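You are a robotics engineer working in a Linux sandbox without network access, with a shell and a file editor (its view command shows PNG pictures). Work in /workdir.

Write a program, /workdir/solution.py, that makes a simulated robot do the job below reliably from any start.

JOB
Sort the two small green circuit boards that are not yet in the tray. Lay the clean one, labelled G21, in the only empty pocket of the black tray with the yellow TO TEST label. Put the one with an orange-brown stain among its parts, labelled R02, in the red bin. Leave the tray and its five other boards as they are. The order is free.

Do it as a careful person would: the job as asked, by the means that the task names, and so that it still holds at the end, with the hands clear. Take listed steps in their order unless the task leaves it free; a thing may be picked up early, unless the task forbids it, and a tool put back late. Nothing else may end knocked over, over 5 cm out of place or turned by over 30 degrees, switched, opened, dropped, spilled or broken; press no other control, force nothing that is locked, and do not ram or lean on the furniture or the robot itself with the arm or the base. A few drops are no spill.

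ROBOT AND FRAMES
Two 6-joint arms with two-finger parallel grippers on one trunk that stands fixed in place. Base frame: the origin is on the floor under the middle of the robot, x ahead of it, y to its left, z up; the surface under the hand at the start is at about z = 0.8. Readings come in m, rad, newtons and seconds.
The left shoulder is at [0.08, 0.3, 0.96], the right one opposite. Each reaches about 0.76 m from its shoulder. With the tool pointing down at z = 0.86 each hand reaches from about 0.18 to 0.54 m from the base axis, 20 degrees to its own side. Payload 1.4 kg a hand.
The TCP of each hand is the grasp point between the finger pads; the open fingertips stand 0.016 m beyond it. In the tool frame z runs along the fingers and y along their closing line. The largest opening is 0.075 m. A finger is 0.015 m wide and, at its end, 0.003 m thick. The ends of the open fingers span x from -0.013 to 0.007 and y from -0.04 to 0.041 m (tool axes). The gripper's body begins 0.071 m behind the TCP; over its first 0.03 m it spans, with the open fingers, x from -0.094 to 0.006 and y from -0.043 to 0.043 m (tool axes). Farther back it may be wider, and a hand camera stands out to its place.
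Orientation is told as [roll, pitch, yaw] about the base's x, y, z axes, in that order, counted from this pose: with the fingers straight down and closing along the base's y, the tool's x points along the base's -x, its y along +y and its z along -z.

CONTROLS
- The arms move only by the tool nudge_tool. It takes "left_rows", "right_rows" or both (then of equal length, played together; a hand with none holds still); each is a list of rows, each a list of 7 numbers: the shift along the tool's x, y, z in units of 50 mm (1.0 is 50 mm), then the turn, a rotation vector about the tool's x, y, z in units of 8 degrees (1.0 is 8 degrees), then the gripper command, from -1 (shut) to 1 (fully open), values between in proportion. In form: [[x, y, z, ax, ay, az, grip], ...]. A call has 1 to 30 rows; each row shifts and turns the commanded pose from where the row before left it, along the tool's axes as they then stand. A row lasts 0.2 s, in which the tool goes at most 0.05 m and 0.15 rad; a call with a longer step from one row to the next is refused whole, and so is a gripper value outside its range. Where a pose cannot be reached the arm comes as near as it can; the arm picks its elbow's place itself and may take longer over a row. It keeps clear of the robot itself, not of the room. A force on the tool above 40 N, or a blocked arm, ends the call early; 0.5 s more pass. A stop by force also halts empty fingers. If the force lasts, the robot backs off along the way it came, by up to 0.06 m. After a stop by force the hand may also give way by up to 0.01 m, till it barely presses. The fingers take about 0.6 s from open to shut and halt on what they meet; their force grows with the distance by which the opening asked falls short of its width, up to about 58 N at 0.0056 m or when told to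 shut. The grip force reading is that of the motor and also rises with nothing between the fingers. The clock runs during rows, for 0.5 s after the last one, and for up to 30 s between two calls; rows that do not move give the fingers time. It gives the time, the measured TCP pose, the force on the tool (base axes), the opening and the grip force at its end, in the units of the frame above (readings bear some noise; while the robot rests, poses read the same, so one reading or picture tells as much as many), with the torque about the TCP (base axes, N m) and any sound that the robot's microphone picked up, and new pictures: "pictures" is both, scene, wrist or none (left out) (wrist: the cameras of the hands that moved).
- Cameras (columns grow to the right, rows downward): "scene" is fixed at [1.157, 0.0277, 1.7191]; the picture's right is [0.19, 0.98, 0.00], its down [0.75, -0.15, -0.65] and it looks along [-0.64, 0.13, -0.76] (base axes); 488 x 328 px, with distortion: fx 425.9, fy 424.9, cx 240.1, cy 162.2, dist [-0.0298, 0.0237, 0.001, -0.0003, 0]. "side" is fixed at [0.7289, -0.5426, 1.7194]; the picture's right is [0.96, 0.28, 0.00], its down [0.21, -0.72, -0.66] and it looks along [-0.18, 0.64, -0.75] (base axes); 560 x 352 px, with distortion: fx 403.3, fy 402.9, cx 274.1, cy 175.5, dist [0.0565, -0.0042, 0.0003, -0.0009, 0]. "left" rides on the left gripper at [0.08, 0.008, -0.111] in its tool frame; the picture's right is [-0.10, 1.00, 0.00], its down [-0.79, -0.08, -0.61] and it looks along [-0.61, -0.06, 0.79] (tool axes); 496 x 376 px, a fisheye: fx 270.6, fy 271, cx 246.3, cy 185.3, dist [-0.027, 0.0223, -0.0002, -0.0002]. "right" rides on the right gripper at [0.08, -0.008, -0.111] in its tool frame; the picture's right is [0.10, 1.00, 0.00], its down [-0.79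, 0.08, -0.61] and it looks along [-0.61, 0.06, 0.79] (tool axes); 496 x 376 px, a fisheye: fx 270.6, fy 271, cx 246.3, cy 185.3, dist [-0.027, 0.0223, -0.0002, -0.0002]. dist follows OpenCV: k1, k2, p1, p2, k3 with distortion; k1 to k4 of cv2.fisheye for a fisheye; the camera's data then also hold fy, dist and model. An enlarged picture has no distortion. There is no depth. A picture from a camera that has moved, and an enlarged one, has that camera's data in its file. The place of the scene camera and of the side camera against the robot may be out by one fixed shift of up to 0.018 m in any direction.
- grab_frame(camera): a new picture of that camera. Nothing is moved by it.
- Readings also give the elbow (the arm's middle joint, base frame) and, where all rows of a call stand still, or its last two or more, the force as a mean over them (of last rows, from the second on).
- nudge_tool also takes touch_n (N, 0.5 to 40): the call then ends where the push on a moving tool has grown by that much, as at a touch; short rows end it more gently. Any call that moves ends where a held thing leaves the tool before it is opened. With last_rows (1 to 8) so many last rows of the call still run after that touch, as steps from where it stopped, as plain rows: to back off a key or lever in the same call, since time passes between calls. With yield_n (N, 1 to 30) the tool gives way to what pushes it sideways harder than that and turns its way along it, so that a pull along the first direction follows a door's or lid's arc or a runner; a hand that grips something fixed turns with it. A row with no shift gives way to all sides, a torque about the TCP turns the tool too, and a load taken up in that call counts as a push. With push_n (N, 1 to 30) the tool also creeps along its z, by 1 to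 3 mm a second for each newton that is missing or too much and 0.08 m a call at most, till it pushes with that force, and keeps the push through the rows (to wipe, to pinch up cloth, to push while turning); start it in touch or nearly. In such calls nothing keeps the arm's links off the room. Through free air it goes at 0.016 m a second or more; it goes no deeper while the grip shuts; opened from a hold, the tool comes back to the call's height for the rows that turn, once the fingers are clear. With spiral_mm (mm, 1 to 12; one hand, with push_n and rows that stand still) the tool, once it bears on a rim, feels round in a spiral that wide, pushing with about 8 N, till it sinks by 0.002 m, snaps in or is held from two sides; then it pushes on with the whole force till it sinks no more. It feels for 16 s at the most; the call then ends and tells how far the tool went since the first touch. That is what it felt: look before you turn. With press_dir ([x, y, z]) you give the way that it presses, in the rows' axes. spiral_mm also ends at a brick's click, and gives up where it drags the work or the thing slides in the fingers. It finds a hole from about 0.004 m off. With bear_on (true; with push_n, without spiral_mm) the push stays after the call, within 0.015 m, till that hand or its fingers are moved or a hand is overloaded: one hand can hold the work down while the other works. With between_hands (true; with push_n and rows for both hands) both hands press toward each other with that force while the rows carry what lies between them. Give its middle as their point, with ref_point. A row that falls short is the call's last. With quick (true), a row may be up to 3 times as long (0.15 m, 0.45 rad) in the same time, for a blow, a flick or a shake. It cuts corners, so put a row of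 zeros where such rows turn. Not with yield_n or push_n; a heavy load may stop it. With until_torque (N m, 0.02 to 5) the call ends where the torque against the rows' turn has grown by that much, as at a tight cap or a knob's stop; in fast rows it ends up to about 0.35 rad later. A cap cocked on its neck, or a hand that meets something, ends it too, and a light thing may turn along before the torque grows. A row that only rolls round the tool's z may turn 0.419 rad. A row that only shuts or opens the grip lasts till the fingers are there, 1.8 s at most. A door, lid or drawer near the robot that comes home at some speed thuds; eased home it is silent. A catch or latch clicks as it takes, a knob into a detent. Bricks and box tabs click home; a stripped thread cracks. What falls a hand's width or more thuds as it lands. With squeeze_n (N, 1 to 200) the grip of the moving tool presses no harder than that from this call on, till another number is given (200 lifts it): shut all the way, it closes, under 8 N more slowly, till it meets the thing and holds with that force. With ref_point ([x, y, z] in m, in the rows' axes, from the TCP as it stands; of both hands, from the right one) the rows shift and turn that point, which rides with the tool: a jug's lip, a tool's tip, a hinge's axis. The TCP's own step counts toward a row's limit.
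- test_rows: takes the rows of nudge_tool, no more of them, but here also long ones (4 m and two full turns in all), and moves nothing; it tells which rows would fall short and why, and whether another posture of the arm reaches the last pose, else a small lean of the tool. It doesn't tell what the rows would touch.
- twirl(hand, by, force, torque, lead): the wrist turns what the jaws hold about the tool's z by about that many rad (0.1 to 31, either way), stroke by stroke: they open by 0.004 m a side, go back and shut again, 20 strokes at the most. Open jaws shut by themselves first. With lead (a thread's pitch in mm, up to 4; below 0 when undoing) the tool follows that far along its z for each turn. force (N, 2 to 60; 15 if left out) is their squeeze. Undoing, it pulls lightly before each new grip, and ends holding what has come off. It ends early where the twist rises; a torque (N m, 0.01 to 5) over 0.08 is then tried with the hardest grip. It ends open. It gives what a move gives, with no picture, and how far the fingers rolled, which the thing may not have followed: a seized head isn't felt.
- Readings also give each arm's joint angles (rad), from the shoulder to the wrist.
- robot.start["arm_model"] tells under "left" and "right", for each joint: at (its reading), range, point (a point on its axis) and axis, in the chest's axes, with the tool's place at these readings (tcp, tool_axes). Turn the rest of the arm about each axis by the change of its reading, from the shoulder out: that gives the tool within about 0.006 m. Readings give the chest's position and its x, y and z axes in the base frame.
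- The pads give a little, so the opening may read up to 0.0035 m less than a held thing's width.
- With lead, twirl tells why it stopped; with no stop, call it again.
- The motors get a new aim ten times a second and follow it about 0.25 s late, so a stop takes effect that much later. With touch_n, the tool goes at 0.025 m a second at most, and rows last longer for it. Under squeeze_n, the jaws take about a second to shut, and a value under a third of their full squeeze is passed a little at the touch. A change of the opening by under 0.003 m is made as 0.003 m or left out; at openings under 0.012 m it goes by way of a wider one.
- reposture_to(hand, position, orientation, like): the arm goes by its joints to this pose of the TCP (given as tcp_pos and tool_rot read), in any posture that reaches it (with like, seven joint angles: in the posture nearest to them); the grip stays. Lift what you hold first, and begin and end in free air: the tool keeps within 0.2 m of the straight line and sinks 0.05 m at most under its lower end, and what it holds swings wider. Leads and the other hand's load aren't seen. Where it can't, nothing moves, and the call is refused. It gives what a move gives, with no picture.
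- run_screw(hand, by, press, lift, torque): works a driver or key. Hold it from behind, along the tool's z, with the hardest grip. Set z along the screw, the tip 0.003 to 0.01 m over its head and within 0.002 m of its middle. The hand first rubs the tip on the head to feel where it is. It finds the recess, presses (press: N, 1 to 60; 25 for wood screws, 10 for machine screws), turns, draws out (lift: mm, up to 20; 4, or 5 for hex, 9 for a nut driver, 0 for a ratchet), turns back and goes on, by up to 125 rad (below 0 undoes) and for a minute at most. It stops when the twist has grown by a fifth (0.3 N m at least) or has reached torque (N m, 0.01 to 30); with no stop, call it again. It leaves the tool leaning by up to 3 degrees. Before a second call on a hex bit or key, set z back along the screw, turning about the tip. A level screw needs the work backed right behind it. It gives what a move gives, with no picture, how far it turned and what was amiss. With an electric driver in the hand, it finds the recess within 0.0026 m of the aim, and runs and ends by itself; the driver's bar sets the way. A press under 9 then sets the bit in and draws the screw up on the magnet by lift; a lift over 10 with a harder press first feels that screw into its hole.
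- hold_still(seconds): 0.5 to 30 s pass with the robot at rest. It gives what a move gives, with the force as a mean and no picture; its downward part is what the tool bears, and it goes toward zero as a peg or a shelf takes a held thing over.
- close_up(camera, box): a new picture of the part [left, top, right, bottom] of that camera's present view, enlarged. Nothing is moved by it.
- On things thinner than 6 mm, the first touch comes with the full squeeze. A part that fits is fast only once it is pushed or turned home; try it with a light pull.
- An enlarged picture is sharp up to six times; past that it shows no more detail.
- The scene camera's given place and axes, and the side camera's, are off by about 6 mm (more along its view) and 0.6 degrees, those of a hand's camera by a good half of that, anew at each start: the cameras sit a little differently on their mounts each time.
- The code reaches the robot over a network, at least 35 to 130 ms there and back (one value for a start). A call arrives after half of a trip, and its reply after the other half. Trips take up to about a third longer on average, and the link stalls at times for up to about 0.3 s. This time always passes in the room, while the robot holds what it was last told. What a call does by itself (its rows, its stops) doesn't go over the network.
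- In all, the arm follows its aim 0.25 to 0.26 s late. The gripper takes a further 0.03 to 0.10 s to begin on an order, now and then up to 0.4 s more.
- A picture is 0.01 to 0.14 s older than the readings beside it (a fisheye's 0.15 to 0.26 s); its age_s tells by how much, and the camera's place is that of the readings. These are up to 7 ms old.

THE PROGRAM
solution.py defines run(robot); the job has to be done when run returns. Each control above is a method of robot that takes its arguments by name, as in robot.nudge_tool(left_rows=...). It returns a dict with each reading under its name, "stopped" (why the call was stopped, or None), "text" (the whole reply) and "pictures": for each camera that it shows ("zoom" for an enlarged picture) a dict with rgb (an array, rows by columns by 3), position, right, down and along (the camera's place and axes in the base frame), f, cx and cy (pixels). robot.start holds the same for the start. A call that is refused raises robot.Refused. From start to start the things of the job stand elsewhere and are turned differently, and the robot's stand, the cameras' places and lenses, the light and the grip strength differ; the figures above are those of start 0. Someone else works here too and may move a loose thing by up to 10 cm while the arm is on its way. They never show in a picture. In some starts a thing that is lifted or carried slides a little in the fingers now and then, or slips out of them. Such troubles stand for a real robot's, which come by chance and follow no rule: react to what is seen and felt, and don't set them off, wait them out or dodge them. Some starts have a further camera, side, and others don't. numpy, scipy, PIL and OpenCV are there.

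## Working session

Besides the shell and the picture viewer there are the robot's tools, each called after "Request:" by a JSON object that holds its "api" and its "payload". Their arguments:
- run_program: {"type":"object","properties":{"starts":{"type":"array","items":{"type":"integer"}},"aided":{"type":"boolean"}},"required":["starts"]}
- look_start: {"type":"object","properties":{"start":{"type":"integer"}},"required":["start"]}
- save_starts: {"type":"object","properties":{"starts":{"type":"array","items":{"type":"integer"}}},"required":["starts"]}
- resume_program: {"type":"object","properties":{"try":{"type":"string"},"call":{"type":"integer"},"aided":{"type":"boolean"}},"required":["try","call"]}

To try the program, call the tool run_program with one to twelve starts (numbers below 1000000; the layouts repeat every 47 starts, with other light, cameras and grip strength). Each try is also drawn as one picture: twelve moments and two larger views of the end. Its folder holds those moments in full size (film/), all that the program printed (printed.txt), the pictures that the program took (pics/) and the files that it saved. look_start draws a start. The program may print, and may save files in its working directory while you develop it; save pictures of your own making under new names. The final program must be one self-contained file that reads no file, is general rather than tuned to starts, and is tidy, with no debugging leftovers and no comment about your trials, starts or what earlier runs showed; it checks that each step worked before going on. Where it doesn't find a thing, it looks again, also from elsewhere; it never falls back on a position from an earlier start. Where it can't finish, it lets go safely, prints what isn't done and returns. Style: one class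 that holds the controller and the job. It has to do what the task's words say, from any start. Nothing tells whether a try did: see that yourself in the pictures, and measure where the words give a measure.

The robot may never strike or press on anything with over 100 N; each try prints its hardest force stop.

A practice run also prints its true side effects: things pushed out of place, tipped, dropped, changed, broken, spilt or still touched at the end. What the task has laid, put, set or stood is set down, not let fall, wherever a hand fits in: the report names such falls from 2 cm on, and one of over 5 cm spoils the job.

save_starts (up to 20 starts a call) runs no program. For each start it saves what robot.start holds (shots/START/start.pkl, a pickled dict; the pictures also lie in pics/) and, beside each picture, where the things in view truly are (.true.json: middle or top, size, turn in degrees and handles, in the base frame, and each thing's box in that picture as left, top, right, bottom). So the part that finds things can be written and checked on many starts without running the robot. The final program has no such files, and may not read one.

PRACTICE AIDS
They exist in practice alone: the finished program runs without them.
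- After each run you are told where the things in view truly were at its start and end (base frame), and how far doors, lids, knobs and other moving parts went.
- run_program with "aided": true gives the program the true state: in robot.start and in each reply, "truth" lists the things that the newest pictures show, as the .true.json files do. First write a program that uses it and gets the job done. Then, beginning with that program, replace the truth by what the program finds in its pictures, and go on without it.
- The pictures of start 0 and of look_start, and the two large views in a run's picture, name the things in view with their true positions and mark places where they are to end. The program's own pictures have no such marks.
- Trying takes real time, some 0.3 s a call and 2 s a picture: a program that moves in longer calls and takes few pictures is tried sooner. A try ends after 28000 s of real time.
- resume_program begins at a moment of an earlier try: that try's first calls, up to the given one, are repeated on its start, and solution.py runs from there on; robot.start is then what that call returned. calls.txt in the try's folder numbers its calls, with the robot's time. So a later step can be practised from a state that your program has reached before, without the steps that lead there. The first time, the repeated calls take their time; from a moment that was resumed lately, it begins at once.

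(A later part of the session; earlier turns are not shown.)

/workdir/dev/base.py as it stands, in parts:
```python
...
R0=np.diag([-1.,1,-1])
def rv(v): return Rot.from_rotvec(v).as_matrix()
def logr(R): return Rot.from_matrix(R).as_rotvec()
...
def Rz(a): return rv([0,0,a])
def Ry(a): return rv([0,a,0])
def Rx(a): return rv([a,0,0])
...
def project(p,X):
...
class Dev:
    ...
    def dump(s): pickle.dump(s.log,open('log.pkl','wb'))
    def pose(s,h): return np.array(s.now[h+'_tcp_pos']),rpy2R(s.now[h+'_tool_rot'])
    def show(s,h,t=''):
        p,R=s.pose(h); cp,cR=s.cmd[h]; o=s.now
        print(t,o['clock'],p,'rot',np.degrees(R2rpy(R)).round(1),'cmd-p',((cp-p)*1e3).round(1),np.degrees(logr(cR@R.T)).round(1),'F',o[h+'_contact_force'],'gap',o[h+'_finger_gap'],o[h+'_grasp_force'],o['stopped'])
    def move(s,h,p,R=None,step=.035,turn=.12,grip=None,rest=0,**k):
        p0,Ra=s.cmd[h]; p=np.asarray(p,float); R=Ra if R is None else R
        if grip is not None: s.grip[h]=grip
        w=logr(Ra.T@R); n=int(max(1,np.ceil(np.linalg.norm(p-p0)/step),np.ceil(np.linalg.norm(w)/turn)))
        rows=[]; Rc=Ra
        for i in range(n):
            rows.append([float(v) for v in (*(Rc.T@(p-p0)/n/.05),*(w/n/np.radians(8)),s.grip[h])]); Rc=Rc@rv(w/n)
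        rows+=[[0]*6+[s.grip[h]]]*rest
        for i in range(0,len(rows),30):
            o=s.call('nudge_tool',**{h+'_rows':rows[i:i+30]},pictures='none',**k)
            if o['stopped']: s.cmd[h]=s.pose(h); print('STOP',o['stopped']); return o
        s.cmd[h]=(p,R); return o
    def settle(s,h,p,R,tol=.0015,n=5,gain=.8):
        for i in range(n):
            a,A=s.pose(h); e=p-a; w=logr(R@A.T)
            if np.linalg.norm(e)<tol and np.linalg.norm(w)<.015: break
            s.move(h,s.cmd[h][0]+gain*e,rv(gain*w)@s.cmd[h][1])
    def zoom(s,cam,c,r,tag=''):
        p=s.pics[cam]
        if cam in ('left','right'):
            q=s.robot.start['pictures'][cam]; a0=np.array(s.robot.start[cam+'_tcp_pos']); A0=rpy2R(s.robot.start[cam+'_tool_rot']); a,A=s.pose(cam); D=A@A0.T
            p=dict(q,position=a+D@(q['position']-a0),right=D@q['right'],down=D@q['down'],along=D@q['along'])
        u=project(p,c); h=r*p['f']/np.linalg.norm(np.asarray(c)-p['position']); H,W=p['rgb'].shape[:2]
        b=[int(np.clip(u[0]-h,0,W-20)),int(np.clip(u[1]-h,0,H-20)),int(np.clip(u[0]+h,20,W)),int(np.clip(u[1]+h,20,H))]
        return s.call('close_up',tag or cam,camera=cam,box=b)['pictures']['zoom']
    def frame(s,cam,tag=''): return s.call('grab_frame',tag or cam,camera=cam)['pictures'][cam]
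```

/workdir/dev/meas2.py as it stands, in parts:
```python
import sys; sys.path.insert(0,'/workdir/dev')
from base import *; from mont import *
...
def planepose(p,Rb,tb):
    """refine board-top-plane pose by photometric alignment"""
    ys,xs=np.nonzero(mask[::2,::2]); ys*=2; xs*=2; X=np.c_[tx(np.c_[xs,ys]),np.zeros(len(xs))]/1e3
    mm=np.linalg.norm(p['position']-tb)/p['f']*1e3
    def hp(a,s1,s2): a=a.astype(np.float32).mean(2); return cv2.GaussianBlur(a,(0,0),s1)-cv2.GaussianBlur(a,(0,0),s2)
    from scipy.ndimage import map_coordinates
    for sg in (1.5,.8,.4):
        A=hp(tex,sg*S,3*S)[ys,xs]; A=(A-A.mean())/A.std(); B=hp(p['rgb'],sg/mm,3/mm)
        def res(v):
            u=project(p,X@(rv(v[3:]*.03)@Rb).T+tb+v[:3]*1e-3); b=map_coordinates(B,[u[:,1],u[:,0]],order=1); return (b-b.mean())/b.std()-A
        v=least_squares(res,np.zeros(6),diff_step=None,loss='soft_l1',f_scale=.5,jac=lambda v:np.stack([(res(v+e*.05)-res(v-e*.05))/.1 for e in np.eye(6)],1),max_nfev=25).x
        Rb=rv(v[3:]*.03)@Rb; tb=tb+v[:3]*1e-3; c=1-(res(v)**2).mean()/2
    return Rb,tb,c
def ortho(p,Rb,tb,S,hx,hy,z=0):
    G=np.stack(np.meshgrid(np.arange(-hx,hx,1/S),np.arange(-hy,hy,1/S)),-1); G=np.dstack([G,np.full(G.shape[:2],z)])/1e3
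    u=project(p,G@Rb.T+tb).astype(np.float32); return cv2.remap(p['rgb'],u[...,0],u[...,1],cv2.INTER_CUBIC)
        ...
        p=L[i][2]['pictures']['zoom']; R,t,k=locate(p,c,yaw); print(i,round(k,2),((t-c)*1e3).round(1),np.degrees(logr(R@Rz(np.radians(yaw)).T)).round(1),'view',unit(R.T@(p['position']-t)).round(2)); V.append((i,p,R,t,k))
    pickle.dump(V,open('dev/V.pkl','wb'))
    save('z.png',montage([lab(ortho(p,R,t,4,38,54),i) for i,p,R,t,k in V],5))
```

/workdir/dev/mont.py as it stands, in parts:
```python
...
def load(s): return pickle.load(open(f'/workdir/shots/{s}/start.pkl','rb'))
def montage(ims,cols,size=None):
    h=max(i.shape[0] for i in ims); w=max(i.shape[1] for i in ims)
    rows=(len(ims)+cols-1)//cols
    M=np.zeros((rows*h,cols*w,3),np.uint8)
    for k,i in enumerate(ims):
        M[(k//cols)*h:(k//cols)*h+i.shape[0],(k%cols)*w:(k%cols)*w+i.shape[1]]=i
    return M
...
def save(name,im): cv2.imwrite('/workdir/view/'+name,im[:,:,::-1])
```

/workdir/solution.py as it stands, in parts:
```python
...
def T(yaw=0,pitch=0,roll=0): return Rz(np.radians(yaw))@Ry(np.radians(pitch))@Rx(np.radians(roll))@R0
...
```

View /workdir/view/z.png

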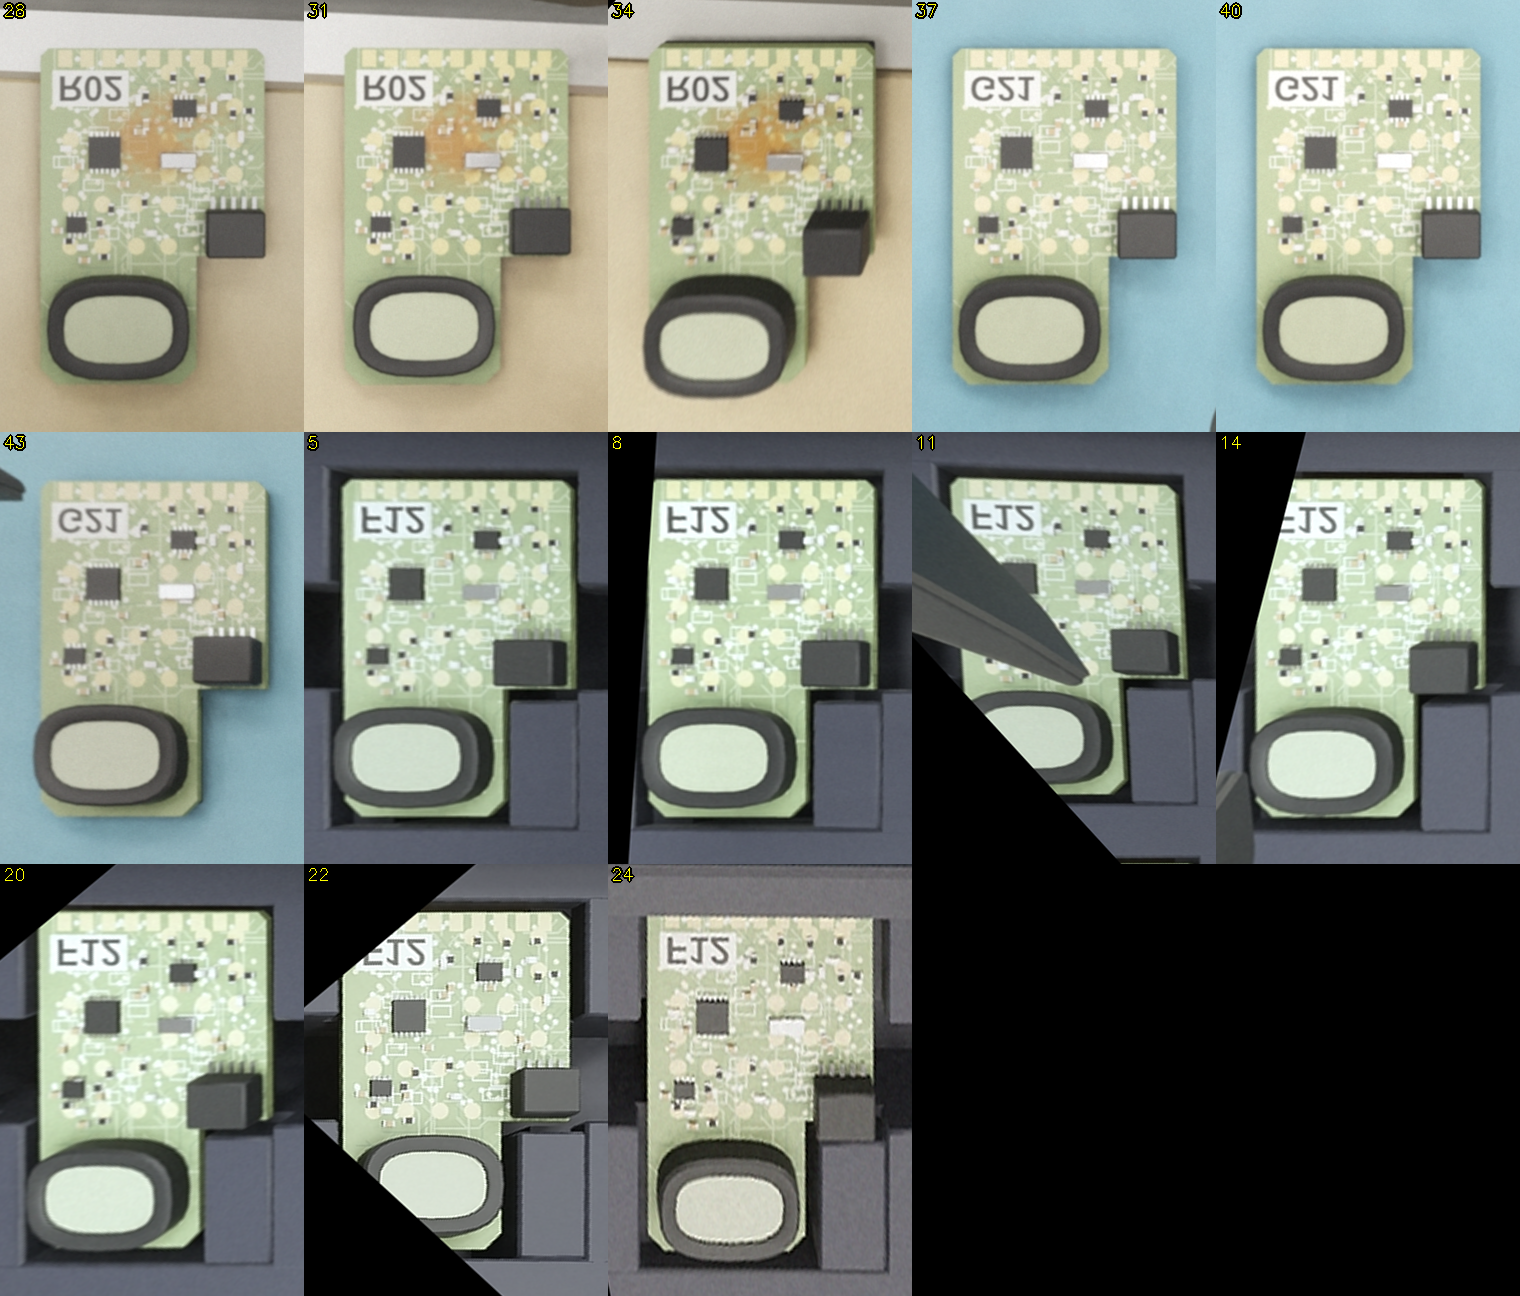

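```bash
cd /workdir; cat > dev/meas3.py <<'E'
import sys; sys.path.insert(0,'/workdir/dev')
from base import *; from mont import *
from meas2 import ortho
from scipy.optimize import least_squares
V=[v for v in pickle.load(open('dev/V.pkl','rb')) if v[0] not in (11,40)]
def shape(x,y,a,b,power):
    if power==0:
        t=np.linspace(-.6,.6,5); o=np.ones(5)
        P=np.r_[np.c_[o,t],np.c_[-o,t],np.c_[t,o],np.c_[t,-o]]; N=np.repeat([[1,0],[-1,0],[0,1],[0,-1]],5,0)
        return P*[a,b]+[x,y],N.astype(float)
    t=(np.arange(36)+.5)*np.pi/18; d=np.c_[np.cos(t),np.sin(t)]; P=d/((abs(d)**power).sum(1)**(1/power))[:,None]
    N=np.sign(P)*abs(P)**(power-1)/[a,b]; return P*[a,b]+[x,y],N/np.linalg.norm(N,axis=1)[:,None]
def pts(th,power,sgn,eye):
    x,y,a,b,z0,z1=th[:6]
    P,N=shape(x,y,a,b,th[6] if power else 0); N=N*sgn
    z=np.where(((eye[:2]-P)*N).sum(1)>0,z0,z1); return np.c_[P,z],np.c_[N,0*z]
parts={'big':([-12,-16,4,4,0,1],0,1),'c2':([8,-27,3,2.2,0,1],0,1),'c3':([-19,2,2.5,2,0,1],0,1),'conn':([20.5,4,7,5.5,0,5.5],0,1),'ring':([-8.5,27.5,17.3,13,0,4.5,3],1,1),'inner':([-8.5,27.5,13.3,8.5,5,5.2,3],1,-1)}
for name,(th,pw,sg) in parts.items():
    th=np.array(th,float)
    for it in range(4):
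        obs=[]
        for i,p,R,t,k in V:
            eye=R.T@(p['position']-t)*1e3; X,N=pts(th,pw,sg,eye); g=cv2.GaussianBlur(p['rgb'].astype(np.float32).mean(2),(0,0),.7)
            u=project(p,X@R.T/1e3+t); tg=project(p,(X+.1*np.cross([0,0,1],N))@R.T/1e3+t)-u; n=np.c_[tg[:,1],-tg[:,0]]; n/=np.linalg.norm(n,axis=1)[:,None]
            n*=np.sign(((project(p,(X+.1*N)@R.T/1e3+t)-u)*n).sum(1))[:,None]; ppm=p['f']/np.linalg.norm(eye)
            o=np.arange(-1.5*ppm-1,1.5*ppm+1,.1); Q=(u[:,None]+o[None,:,None]*n[:,None]).astype(np.float32)
            v=cv2.remap(g,Q[...,0],Q[...,1],cv2.INTER_CUBIC); d=v[:,20:]-v[:,:-20]; j=d.argmax(1); ok=(d.max(1)>25)&(j>0)&(j<d.shape[1]-1)
            obs.append((u+o[j+10][:,None]*n,n,ok,eye,ppm))
        def res(th):
            return np.concatenate([(((project(p,pts(th,pw,sg,eye)[0]@R.T/1e3+t)-e)*n).sum(1)/ppm)[ok] for (i,p,R,t,k),(e,n,ok,eye,ppm) in zip(V,obs)])
        th=least_squares(res,th,loss='cauchy',f_scale=.15).x
    print(name,th.round(2),np.median(abs(res(th))).round(3),len(res(th)))
# pocket ortho views in the frame of F12 (pocket is at +74 mm in x)
ims=[]
for i,p,R,t,k in V:
    if i in (8,14,20,22):
        o=ortho(p,R,t+R@[.074,0,0],5,70,80,z=2); o=np.clip(o.astype(float)*1.9,0,255).astype(np.uint8)
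        for x in range(-60,61,10):
            for y in range(-70,71,10): cv2.circle(o,((x+70)*5,(y+80)*5),1,(255,0,0) if x and y else (255,255,0),-1)
        ims.append(lab(o,f"{i} eye {(R.T@(p['position']-t)*1e3-[74,0,0]).round()}"))
save('z.png',montage(ims,2))
E
python3 dev/meas3.py
```

```text
big [-12.   -16.     4.     3.97  -0.14   0.87] 0.061 220
c2 [  8.   -27.01   2.99   2.23  -0.03   0.76] 0.057 220
c3 [-19.04   2.04   2.53   1.93   0.22   0.85] 0.056 218
conn [20.39  3.77  7.17  5.71  0.3   5.13] 0.052 185
ring [-8.42 27.03 17.38 12.4  -0.16  4.82  2.9 ] 0.064 335
inner [-8.43 27.04 13.28  8.29  4.48  4.87  2.89] 0.047 391
```

View /workdir/view/z.png

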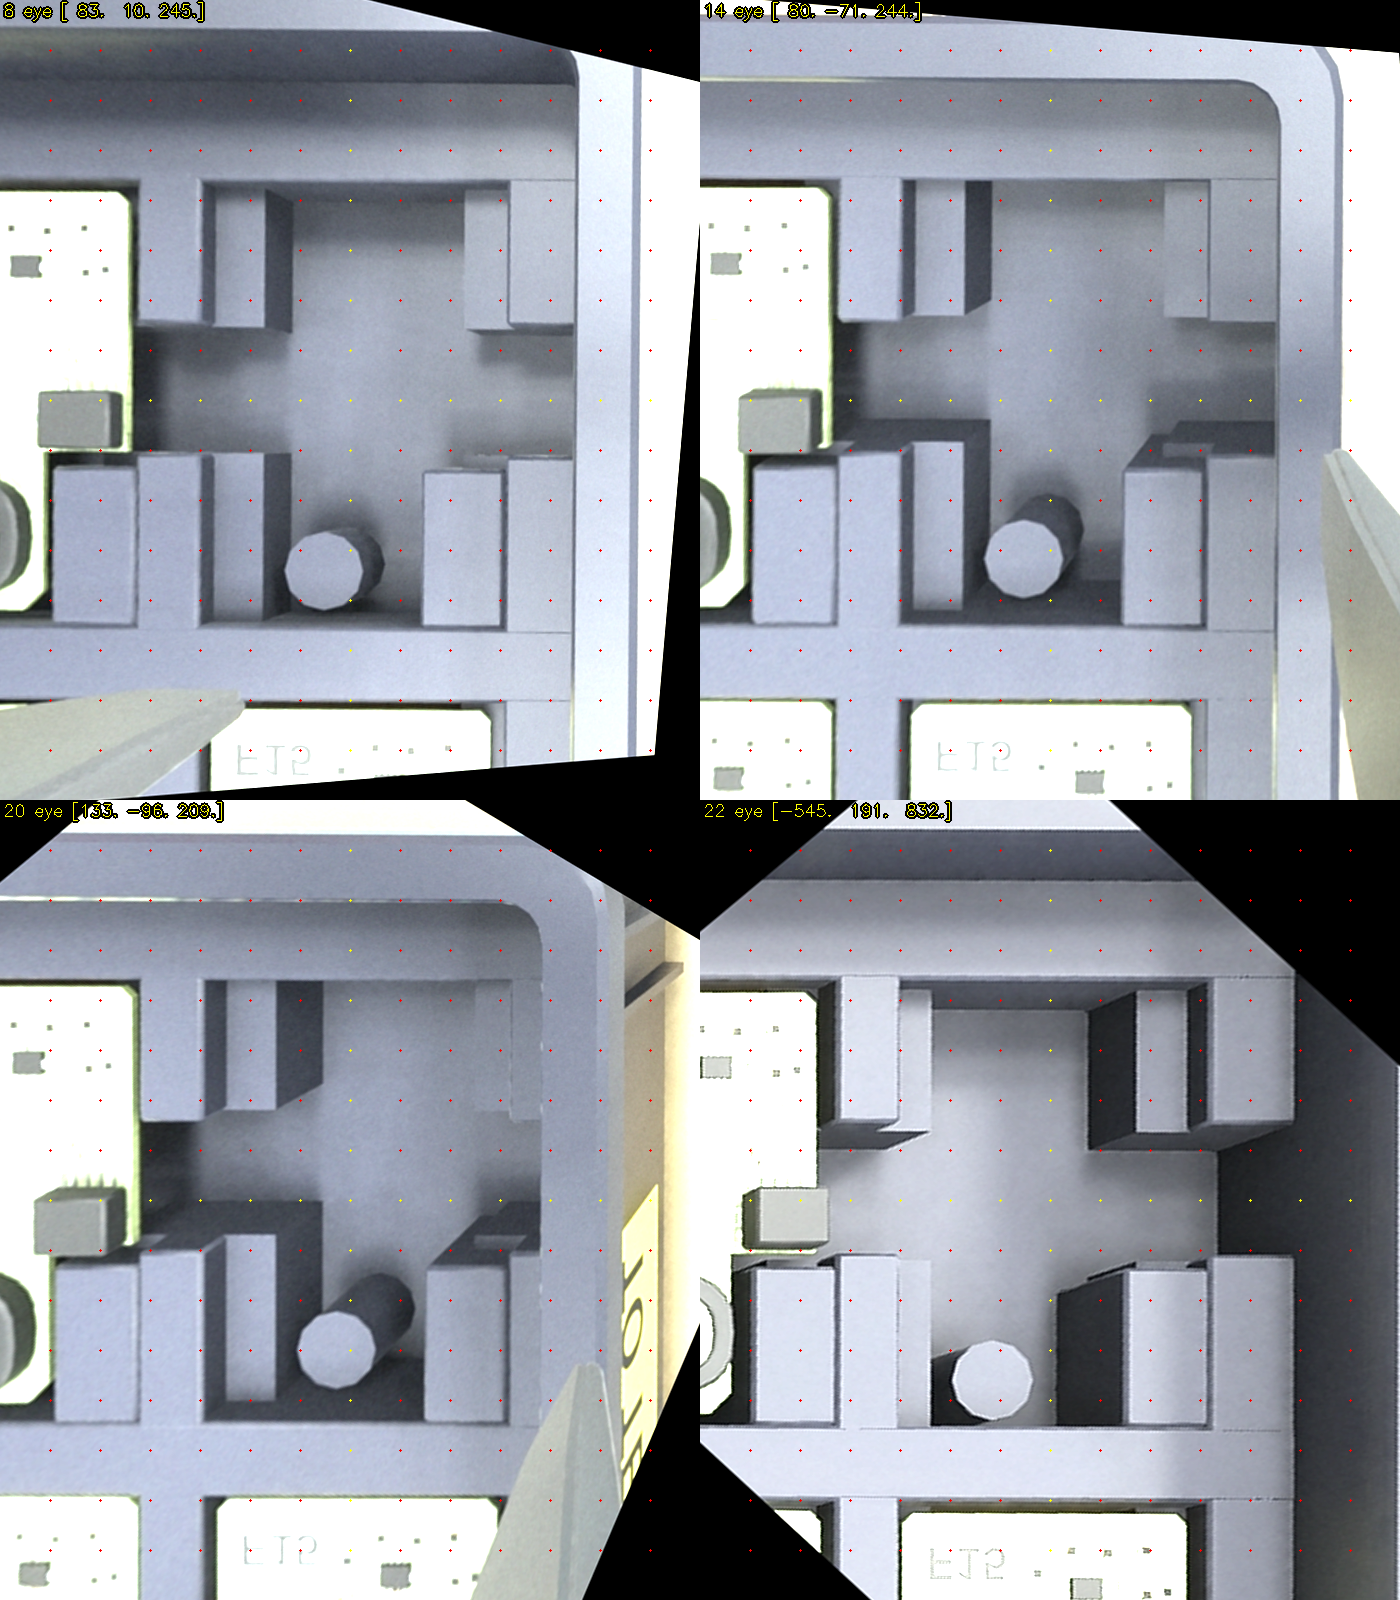

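```bash
cd /workdir
cat > dev/vis.py <<'E'
from base import *
PCB=.0045
OUTLINE=np.array([[-28,-42],[28,-42],[28,10],[11,10],[11,42],[-28,42]])/1e3
def rect_edge(x,y,a,b):
    t=np.linspace(-.6,.6,5); o=np.ones(5)
    return np.r_[np.c_[o,t],np.c_[-o,t],np.c_[t,o],np.c_[t,-o]]*[a,b]+[x,y],np.repeat([[1.,0],[-1,0],[0,1],[0,-1]],5,0)
def oval_edge(x,y,a,b):
    t=(np.arange(36)+.5)*np.pi/18; d=np.c_[np.cos(t),np.sin(t)]; P=d/((abs(d)**2.9).sum(1)**(1/2.9))[:,None]
    N=np.sign(P)*abs(P)**1.9/[a,b]; return P*[a,b]+[x,y],N/np.linalg.norm(N,axis=1)[:,None]
CHIPS=[(-12,-16,4,4,.85),(8,-27,3,2.23,.8),(-19,2,2.5,1.95,.85),(20.4,3.8,7.2,5.7,5.1)]
RING=(-8.42,27.03,17.38,12.4); INNER=(-8.43,27.04,13.28,8.29)
def board_edges():
    E=[(*rect_edge(*c[:4]),0,c[4]) for c in CHIPS]+[(*oval_edge(*RING),0,4.82)]; P,N=oval_edge(*INNER); E.append((P,-N,4.5,4.87))
    return (np.concatenate([e[0] for e in E])/1e3,np.concatenate([e[1] for e in E]),np.concatenate([[e[2:]]*len(e[0]) for e in E])/1e3)
EDGES=board_edges()
def grey(p):
    if 'grey' not in p: p['grey']=np.sqrt(p['rgb'].astype(np.float32).mean(2))
    return p['grey']
def plan_view(p,img,R,t,half,res):
    """img resampled on the plane (R,t); also the mask of what the picture covers"""
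    nx,ny=int(half[0]/res),int(half[1]/res)
    G=np.stack(np.meshgrid(np.arange(-nx,nx+1),np.arange(-ny,ny+1)),-1)*res; X=G@R[:,:2].T+t
    u=project(p,X).astype(np.float32); H,W=img.shape[:2]
    s=.4*res*p['f']/np.linalg.norm(p['position']-t)
    if s>.5: img=cv2.GaussianBlur(img,(0,0),s)
    ok=(u[...,0]>=0)&(u[...,0]<=W-1)&(u[...,1]>=0)&(u[...,1]<=H-1)&((X-p['position'])@p['along']>.02)
    return cv2.remap(img,u[...,0],u[...,1],cv2.INTER_LINEAR,borderMode=cv2.BORDER_REPLICATE),ok
def template(yaw,lean,res):
    n=int(.054/res); k=4; Q=Rz(yaw)[:2,:2]; size=(2*n+1)*k
    def px(P,z=0): return np.round(((P@Q.T+lean*z)/res+n+.5)*k*16-8).astype(np.int32)
    im=np.ones((size,size),np.float32); m=np.zeros((size,size),np.float32); cv2.fillPoly(m,[px(OUTLINE*.96)],1,shift=4)
    sq=np.array([[1,1],[1,-1],[-1,-1],[-1,1]])
    for P,z in [(sq*c[2:4]+c[:2],c[4]) for c in CHIPS]+[(oval_edge(*RING)[0],4.8)]:
        h=cv2.convexHull(np.r_[px(P/1e3),px(P/1e3,z/1e3)]); cv2.fillPoly(im,[h],0,shift=4); cv2.fillPoly(m,[h],1,shift=4)
    cv2.fillPoly(im,[px(oval_edge(*INNER)[0]/1e3,.0046)],1,shift=4)
    sm=lambda a:cv2.resize(a,(2*n+1,)*2,interpolation=cv2.INTER_AREA)
    return cv2.GaussianBlur(sm(im),(0,0),.8),(sm(m)>.6).astype(np.float32)
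def search(p,centre,half,yaws,res=.0015,R=np.eye(3),count=1):
    """best places of the board pattern on the plane through centre"""
    centre=np.asarray(centre,float); n=int(.054/res)
    o,ok=plan_view(p,grey(p),R,centre,np.add(half,(n+.01)*res),res); o=cv2.GaussianBlur(o,(0,0),.7); o-=o.mean(); oo=o*o
    e=R.T@(centre-p['position']); lean=-e[:2]/e[2]; S=[]
    for y in yaws:
        T,m=template(y,lean,res); N=m.sum(); T=(T-(T*m).sum()/N)*m; T/=np.linalg.norm(T)
        c=lambda a,b:cv2.matchTemplate(a,b,cv2.TM_CCORR)
        S.append(c(o,T)/np.sqrt(np.maximum(c(oo,m)-c(o,m)**2/N,0)+N*.25))
    S=np.array(S); B=S.max(0)*ok[n:-n,n:-n]; out=[]
    for _ in range(count):
        i,j=np.unravel_index(B.argmax(),B.shape)
        out.append((float(B[i,j]),R@Rz(yaws[S[:,i,j].argmax()]),centre+R[:,:2]@((np.array([j,i])-(np.array(B.shape[::-1])-1)/2)*res)))
        cv2.circle(B,(int(j),int(i)),int(.04/res),0,-1)
    return out
def fit(p,R,t,edges=EDGES,ranges=(.003,.002,.0012,.0008),tilt=.15,depth=.03):
    """pose that lays the model's dark-to-light edges on the picture's; returns R,t,share of edges matched"""
    P,N,Z=edges; g=cv2.GaussianBlur(grey(p),(0,0),.8); H,W=g.shape; Ra,ta=R,t; N3=np.c_[N,0*N[:,0]]
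    for reach in ranges:
        eye=R.T@(p['position']-t); X=np.c_[P,np.where(((eye[:2]-P)*N).sum(1)>0,Z[:,0],Z[:,1])]; ppm=p['f']/np.linalg.norm(eye)
        u=project(p,X@R.T+t); tg=project(p,(X+1e-4*np.cross([0,0,1],N3))@R.T+t)-u; n=np.c_[tg[:,1],-tg[:,0]]/np.linalg.norm(tg,axis=1)[:,None]
        n*=np.sign(((project(p,(X+1e-4*N3)@R.T+t)-u)*n).sum(1))[:,None]
        o=np.arange(-reach*ppm-2,reach*ppm+2.01,.125); Q=(u[:,None]+o[:,None]*n[:,None]).astype(np.float32)
        v=cv2.remap(g,Q[...,0],Q[...,1],cv2.INTER_CUBIC,borderMode=cv2.BORDER_REPLICATE); d=v[:,16:]-v[:,:-16]; j=d.argmax(1); top=d.max(1)
        inside=(u>2).all(1)&(u[:,0]<W-3)&(u[:,1]<H-3); ok=inside&(top>max(.5,.3*np.percentile(top,80)))&(j>0)&(j<d.shape[1]-1)
        if ok.sum()<15: return R,t,0.
        e=u+o[j+8][:,None]*n; scale=max(reach*ppm/5,.35)
        for _ in range(5):
            f=lambda v:((project(p,X@(rv(v[3:])@R).T+t+v[:3])-e)*n).sum(1)
            r=f(np.zeros(6)); J=np.stack([(f(1e-5*a)-r)/1e-5 for a in np.eye(6)],1); w=ok/(1+(r/scale)**2)**2/scale**2/4
            L=np.diag(1/np.array([.05,.05,depth,tilt,tilt,.3])**2)
            v=np.linalg.solve(J.T@(w[:,None]*J)+L,-J.T@(w*r)-L@np.r_[t-ta,logr(R@Ra.T)]); R,t=rv(v[3:])@R,t+v[:3]
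    return R,t,float((ok&(abs(f(np.zeros(6)))<max(.7,.0003*ppm))).mean())
ALL=np.radians(np.arange(0,360,8))
def find(p,centre,half=.04,yaws=ALL,**k):
    sc,R,t=search(p,centre,(half,half),yaws)[0]; return (*fit(p,R,t,**k),sc)
def yaw_of(R): return np.arctan2(R[1,0]-R[0,1],R[0,0]+R[1,1])
E
cat > dev/t2.py <<'E'
import sys,json,time; sys.path.insert(0,'/workdir/dev')
from vis import *; from mont import *
for i,p,R,t,k in pickle.load(open('dev/V.pkl','rb')):
    t0=time.time(); a,b,q,sc=find(p,t+[.01,-.012,.005],.025); print(i,round(sc,2),round(q,2),((b-t)*1e3).round(1),np.degrees(logr(a@R.T)).round(1),round(time.time()-t0,2))
for s in range(34):
    d=load(s); T=[t for t in json.load(open(f'shots/{s}/pics/000_scene.true.json'))['things'] if t['name']=='circuit board' and t['centre'][2]<.82]; o=f'{s} '
    for c in ('scene','side'):
        t0=time.time(); C=search(d['pictures'][c],[.52,0,.806],(.36,.5),np.radians(np.arange(0,360,12)),.0025,count=14)
        for t in T:
            r=[(k,round(x[0],2)) for k,x in enumerate(C) if np.linalg.norm(x[2][:2]-t['centre'][:2])<.04]; o+=f'{r[:1]} '
        o+=f'| last {C[-1][0]:.2f} '
    print(o,round(time.time()-t0,2))
E
python3 dev/t2.py
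```

```text
28 0.87 0.99 [ 0.1 -0.  -0.5] [ 0.1 -0.5  0.1] 0.12
31 0.86 0.99 [ 0. -0.  0.] [ 0.5 -0.1 -0. ] 0.11
34 0.82 0.93 [ 0.6  0.4 -0.7] [ 0.3 -0.   0.2] 0.11
37 0.86 0.99 [ 0.1 -0.  -0.6] [-0.2 -0.6  0.1] 0.11
40 0.86 0.99 [ 0.1 -0.  -0.6] [-0.  -0.5  0.1] 0.11
43 0.84 0.94 [-0.   0.1 -0.2] [-0.1 -0.2 -0. ] 0.11
5 0.79 0.9 [ 0.1  0.  -0.3] [ 0.3 -0.7 -0.1] 0.11
8 0.8 0.91 [-0.3 -0.   0.4] [0.  0.2 0.1] 0.12
11 0.45 0.05 [25.2  8.6  5.5] [ 13.2  -0.4 118. ] 0.12
14 0.83 0.86 [-0.2  0.1  0.3] [0.  0.  0.1] 0.12
20 0.83 0.82 [ 0.2 -0.1 -0.4] [ 0.2 -0.4  0. ] 0.12
22 0.69 0.77 [ 1.  -0.4  1.8] [-0.3  1.1  0. ] 0.11
24 0.82 0.84 [0.6 3.5 3.7] [-0.5  0.5 -0. ] 0.11
0 [(0, 0.89)] [(4, 0.84)] | last 0.64 [(1, 0.86)] [(0, 0.86)] | last 0.61  0.13
1 [(0, 0.89)] [(3, 0.81)] | last 0.63 [(1, 0.85)] [(3, 0.84)] | last 0.63  0.12
2 [(0, 0.86)] [(3, 0.84)] | last 0.64 [(0, 0.84)] [(2, 0.82)] | last 0.61  0.11
3 [(1, 0.85)] [(3, 0.84)] | last 0.61 [(0, 0.86)] [(5, 0.69)] | last 0.62  0.11
4 [(1, 0.83)] [(2, 0.76)] | last 0.61 [(3, 0.83)] [(6, 0.8)] | last 0.62  0.1
5 [(0, 0.87)] [(3, 0.8)] | last 0.64 [(2, 0.85)] [(6, 0.8)] | last 0.65  0.1
6 [(2, 0.87)] [(0, 0.88)] | last 0.62 [(1, 0.85)] [(4, 0.83)] | last 0.62  0.11
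7 [(0, 0.85)] [] | last 0.63 [(0, 0.85)] [(1, 0.83)] | last 0.62  0.1
8 [(0, 0.87)] [(4, 0.74)] | last 0.63 [] [(5, 0.73)] | last 0.64  0.11
9 [(1, 0.85)] [(4, 0.81)] | last 0.64 [(5, 0.82)] [(6, 0.81)] | last 0.63  0.1
10 [(2, 0.8)] [(5, 0.79)] | last 0.62 [(0, 0.85)] [(5, 0.7)] | last 0.62  0.1
11 [(0, 0.87)] [(5, 0.78)] | last 0.63 [(1, 0.84)] [(6, 0.77)] | last 0.61  0.1
12 [(0, 0.84)] [(3, 0.79)] | last 0.64 [(0, 0.84)] [(5, 0.8)] | last 0.62  0.1
13 [(0, 0.87)] [] | last 0.63 [(0, 0.83)] [] | last 0.61  0.1
14 [(2, 0.8)] [(1, 0.84)] | last 0.61 [(3, 0.84)] [] | last 0.63  0.1
15 [] [(2, 0.81)] | last 0.62 [(3, 0.82)] [] | last 0.64  0.1
16 [(1, 0.85)] [(0, 0.88)] | last 0.63 [(0, 0.88)] [(1, 0.86)] | last 0.64  0.1
17 [(13, 0.64)] [(5, 0.74)] | last 0.64 [(1, 0.86)] [(5, 0.82)] | last 0.64  0.1
18 [(2, 0.83)] [(0, 0.83)] | last 0.61 [(3, 0.82)] [(0, 0.85)] | last 0.62  0.1
19 [(3, 0.86)] [(0, 0.88)] | last 0.64 [(6, 0.84)] [(3, 0.87)] | last 0.64  0.1
20 [(4, 0.79)] [] | last 0.62 [(4, 0.81)] [(2, 0.83)] | last 0.63  0.1
21 [(0, 0.85)] [(3, 0.82)] | last 0.62 [(0, 0.87)] [(5, 0.83)] | last 0.62  0.1
22 [(0, 0.85)] [(10, 0.62)] | last 0.61 [(0, 0.87)] [] | last 0.61  0.1
23 [(1, 0.85)] [(5, 0.83)] | last 0.63 [(0, 0.88)] [(2, 0.81)] | last 0.65  0.1
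24 [(1, 0.85)] [(2, 0.82)] | last 0.62 [(1, 0.84)] [(6, 0.79)] | last 0.66  0.1
25 [(5, 0.84)] [(6, 0.83)] | last 0.64 [(2, 0.81)] [] | last 0.61  0.1
26 [(0, 0.88)] [(3, 0.83)] | last 0.61 [(0, 0.89)] [] | last 0.63  0.1
27 [(2, 0.84)] [(0, 0.85)] | last 0.63 [(0, 0.84)] [(6, 0.77)] | last 0.63  0.1
28 [(4, 0.81)] [(0, 0.87)] | last 0.62 [(6, 0.81)] [(3, 0.86)] | last 0.64  0.1
29 [(0, 0.85)] [(6, 0.79)] | last 0.62 [(2, 0.83)] [(0, 0.84)] | last 0.62  0.1
30 [(0, 0.86)] [] | last 0.62 [(1, 0.87)] [(2, 0.87)] | last 0.63  0.1
31 [(1, 0.84)] [(3, 0.84)] | last 0.61 [(0, 0.84)] [(2, 0.83)] | last 0.61  0.1
32 [(2, 0.82)] [] | last 0.61 [(5, 0.83)] [(6, 0.76)] | last 0.62  0.1
33 [(0, 0.87)] [(2, 0.83)] | last 0.62 [(0, 0.83)] [(2, 0.8)] | last 0.62  0.1
```

```bash
cd /workdir
python3 - <<'E'
s=open('dev/base.py').read()
s=s.replace("if o['stopped']: s.cmd[h]=s.pose(h); print('STOP',o['stopped']); return o","if o['stopped'] or 'out of reach' in o['text']: s.cmd[h]=s.pose(h); print('STOP',o['stopped'],[l for l in o['text'].split('\\n') if not l.startswith(('left_','right_','chest','clock'))]); return o")
open('dev/base.py','w').write(s)
E
cat > solution.py <<'E'
import sys; sys.path.insert(0,'/workdir/dev')
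from vis import *
def T(yaw=0,pitch=0,roll=0): return Rz(np.radians(yaw))@Ry(np.radians(pitch))@Rx(np.radians(roll))@R0
def tru(s,c):
    t=min([t for t in s.truth if t['name']=='circuit board'],key=lambda t:np.linalg.norm(np.array(t['centre'])-c)); return t
def see(s,h,c,tag):
    z=s.zoom(h,c,.07,tag); R,t,q,sc=find(z,c,.025); a,A=s.pose(h); print('  see',tag,t,np.degrees(Rot.from_matrix(R).as_euler('xyz')).round(1),round(q,2),round(sc,2),'in tool',(A.T@(t-a)*1e3).round(1),np.degrees(Rot.from_matrix(R0@A.T@R).as_euler('xyz')).round(1),'truth',{k:tru(s,c)[k] for k in ('centre','yaw','tilt')}); return R,t
def grasp(s,h,c,pt,yaw,pitch,gap,press,name):
    b=tru(s,c); Rb=Rz(np.radians(b['yaw'])); tb=np.array(b['centre'])-[0,0,.0005]; G=T(yaw,pitch); pt=np.array(pt)/1e3
    tip=np.array([-.003,0,.016])
    def goal(up): R=Rb@G; return tb+Rb@(pt+[0,0,up])-R@tip,R
    s.move(h,*goal(.06),grip=gap/37.5-1,rest=1); s.show(h,name); Rb,tb=see(s,h,tb,name)
    s.move(h,*goal(.02),rest=1); s.settle(h,*goal(.02),n=2); s.show(h); Rb,tb=see(s,h,tb,name)
    p,R=goal(0); s.settle(h,*goal(.012),n=2); s.show(h)
    for d in (.008,)+(.003,)*press: s.move(h,s.cmd[h][0]-[0,0,d],rest=1); s.show(h,'down %.1f'%((s.pose(h)[0]-p)[2]*1e3))
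    see(s,h,tb,name)
    s.move(h,s.cmd[h][0],grip=-1,squeeze_n=20); s.show(h,'shut'); see(s,h,tb,name); s.frame(h)
    for cam in ('scene','side'): s.zoom(cam,tb+[0,0,.02],.06)
    c0=s.cmd[h][0].copy(); s.move(h,c0+[0,0,.05],rest=1); s.show(h,'up'); see(s,h,tb+[0,0,.04],name)
    return c0,tb
def back(s,h,c0,gap):
    s.move(h,c0,step=.01,rest=1); s.show(h,'back'); s.move(h,c0,grip=gap/37.5-1); s.move(h,c0+[0,0,.06],rest=1)
def run(robot):
  s=Dev(robot); h='left'
  try:
    s.move('right',[.25,-.4,1.0]); s.frame('scene'); c=np.array([.338,.255,.805])
    c0,c=grasp(s,h,c,[0,-3,-4.5],90,0,75,5,'edge'); back(s,h,c0,75)
    c0,c=grasp(s,h,c,[-8.4,27,1],0,-20,42,3,'speaker'); back(s,h,c0,42)
    c0,c=grasp(s,h,c,[20.5,-16,-4.5],180,-20,72,5,'step'); back(s,h,c0,72)
    c0,c=grasp(s,h,c,[0,-3,-4.5],90,-35,75,5,'edge35')
    s.move(h,[.4,.2,1.0]); s.move(h,[.61,.16,.96],T(-15,-35),rest=1); s.show(h); s.frame('scene'); print(s.truth)
    o=s.move(h,s.cmd[h][0],grip=1,rest=4); print(o['text'][-300:])
    s.move(h,[.4,.2,1.0]); s.frame('scene')
  finally: s.dump()
E
```

```text
(no output)
```

Request:
{"api": "run_program", "payload": {"starts": [3], "aided": true}}

```text
start 3: the program ran to its end; ended at 105 s after 99 calls; force stops 0; side effects: none; picture: runs/006_start3/film.png
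truly, at the start (base frame, m): circuit board middle [0.3, -0.015, 0.808], turned -109.0 degrees; feed tray free pocket top [0.378, -0.198, 0.832], turned 180.0 degrees; circuit board middle [0.338, 0.255, 0.805], turned -92.0 degrees; reject bin middle [0.629, 0.154, 0.862], turned 43.0 degrees; circuit board middle [0.379, -0.302, 0.837], turned 180.0 degrees; circuit board middle [0.452, -0.301, 0.837], turned -180.0 degrees; small board tray middle [0.452, -0.25, 0.832], turned 180.0 degrees; circuit board middle [0.452, -0.198, 0.837], turned 180.0 degrees; circuit board middle [0.525, -0.301, 0.837], turned -180.0 degrees; circuit board middle [0.526, -0.199, 0.837], turned 180.0 degrees; nest brush middle [0.67, 0.43, 0.824], turned -168.0 degrees; rework mat middle [0.362, 0.0, 0.801], turned 180.0 degrees; near tester start button middle [0.552, -0.682, 0.931], slid to -0.0 (shut 0.0, open 0.004); near tester power switch middle [0.616, -0.673, 0.936], turned to 90.0 degrees (shut 0.0, open 90.0)
truly, at the end (base frame, m): circuit board middle [0.3, -0.015, 0.808], turned -109.0 degrees; feed tray free pocket top [0.378, -0.198, 0.832], turned 180.0 degrees; circuit board middle [0.615, 0.155, 0.809], turned -105.0 degrees; reject bin middle [0.629, 0.154, 0.863], turned 43.0 degrees; circuit board middle [0.379, -0.302, 0.837], turned 180.0 degrees; circuit board middle [0.452, -0.301, 0.837], turned -180.0 degrees; rework mat middle [0.362, 0.0, 0.801], turned 180.0 degrees; small board tray middle [0.452, -0.25, 0.832], turned 180.0 degrees; circuit board middle [0.452, -0.198, 0.837], turned 180.0 degrees; circuit board middle [0.525, -0.301, 0.837], turned -180.0 degrees; circuit board middle [0.526, -0.199, 0.837], turned 180.0 degrees; nest brush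 middle [0.67, 0.43, 0.824], turned -168.0 degrees; near tester start button middle [0.552, -0.682, 0.931], slid to -0.0 (shut 0.0, open 0.004); near tester reset button middle [0.552, -0.728, 0.931], slid to -0.0 (shut 0.0, open 0.004)
truly, parts that move: near tester start button slides from 0 (shut) to 4 (open) mm: -0 at the start, -0 to -0 on the way, -0 at the end; near tester power switch turns from 0 (shut) to 90 (open) degrees: 90 at the start, 90 to 90 on the way, 90 at the end; near tester reset button slides from 0 (shut) to 4 (open) mm: -0 at the start, -0 to -0 on the way, -0 at the end
 'circuit board', 'centre': [0.614, 0.151, 0.943], 'size': [0.056, 0.084, 0.01], 'yaw': -106.0, 'tilt': 5, 'foot_top_z': [0.934, 0.953]}, {'name': 'reject bin', 'centre': [0.629, 0.154, 0.862], 'size': [0.15, 0.235, 0.125], 'yaw': 43.0, 'tilt': 0, 'foot_top_z': [0.8, 0.925], 'handles': [[0.707, 0.07, 0.865]]}, {'name': 'circuit board', 'centre': [0.379, -0.302, 0.837], 'size': [0.056, 0.084, 0.01], 'yaw': 180.0, 'tilt': 0, 'foot_top_z': [0.832, 0.842]}, {'name': 'circuit board', 'centre': [0.452, -0.301, 0.837], 'size': [0.056, 0.084, 0.01], 'yaw': -180.0, 'tilt': 0, 'foot_top_z': [0.832, 0.842]}, {'name': 'small board tray', 'centre': [0.452, -0.25, 0.832], 'size': [0.267, 0.258, 0.065], 'yaw': 180.0, 'tilt': 0, 'foot_top_z': [0.8, 0.865]}, {'name': 'nest brush', 'centre': [0.67, 0.43, 0.824], 'size': [0.044, 0.022, 0.048], 'yaw': -168.0, 'tilt': 0, 'foot_top_z': [0.8, 0.848]}, {'name': 'rework mat', 'centre': [0.362, 0.0, 0.801], 'size': [0.26, 0.2, 0.003], 'yaw': 180.0, 'tilt': 0, 'foot_top_z': [0.8, 0.803]}, {'name': 'circuit board', 'centre': [0.452, -0.198, 0.837], 'size': [0.056, 0.084, 0.01], 'yaw': 180.0, 'tilt': 0, 'foot_top_z': [0.832, 0.842]}, {'name': 'circuit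 board', 'centre': [0.525, -0.301, 0.837], 'size': [0.056, 0.084, 0.01], 'yaw': -180.0, 'tilt': 0, 'foot_top_z': [0.832, 0.842]}, {'name': 'circuit board', 'centre': [0.526, -0.199, 0.837], 'size': [0.056, 0.084, 0.01], 'yaw': 180.0, 'tilt': 0, 'foot_top_z': [0.832, 0.842]}, {'name': 'sponge', 'centre': [0.83, 0.43, 0.816], 'corners': [[0.79, 0.394, 0.803], [0.879, 0.407, 0.803], [0.87, 0.466, 0.817], [0.781, 0.453, 0.829]], 'top_z': 0.832}, {'name': 'rubber stamp', 'centre': [0.96, 0.27, 0.839], 'size': [0.06, 0.03, 0.078], 'yaw': -180.0, 'tilt': 0, 'foot_top_z': [0.8, 0.878], 'handles': [[0.96, 0.27, 0.862]]}, {'name': 'near tester start button', 'centre': [0.552, -0.682, 0.931], 'handles': [[0.552, -0.682, 0.936]], 'moves': 'slides', 'axis': [0.0, 0.0, -1.0], 'now': -0.0, 'shut_open': [0.0, 0.004]}, {'name': 'near tester reset button', 'centre': [0.552, -0.728, 0.931], 'handles': [[0.552, -0.728, 0.936]], 'moves': 'slides', 'axis': [0.0, 0.0, -1.0], 'now': -0.0, 'shut_open': [0.0, 0.004]}]
p_force: 0.2
right_joint angles: [-0.398, -0.051, 0.0, 1.801, 1.407, 1.576, -0.405]
right_elbow: [0.066, -0.3029, 1.224]
left joints allow a turn about the tool's z of: [2.094, -2.094]
chest position: [0.0002, -0.0002, 0.96]
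chest axes: [[1.0, 0.0, 0.0], [0.0, 1.0, 0.0], [0.0, 0.0, 1.0]]
heard: thud
```

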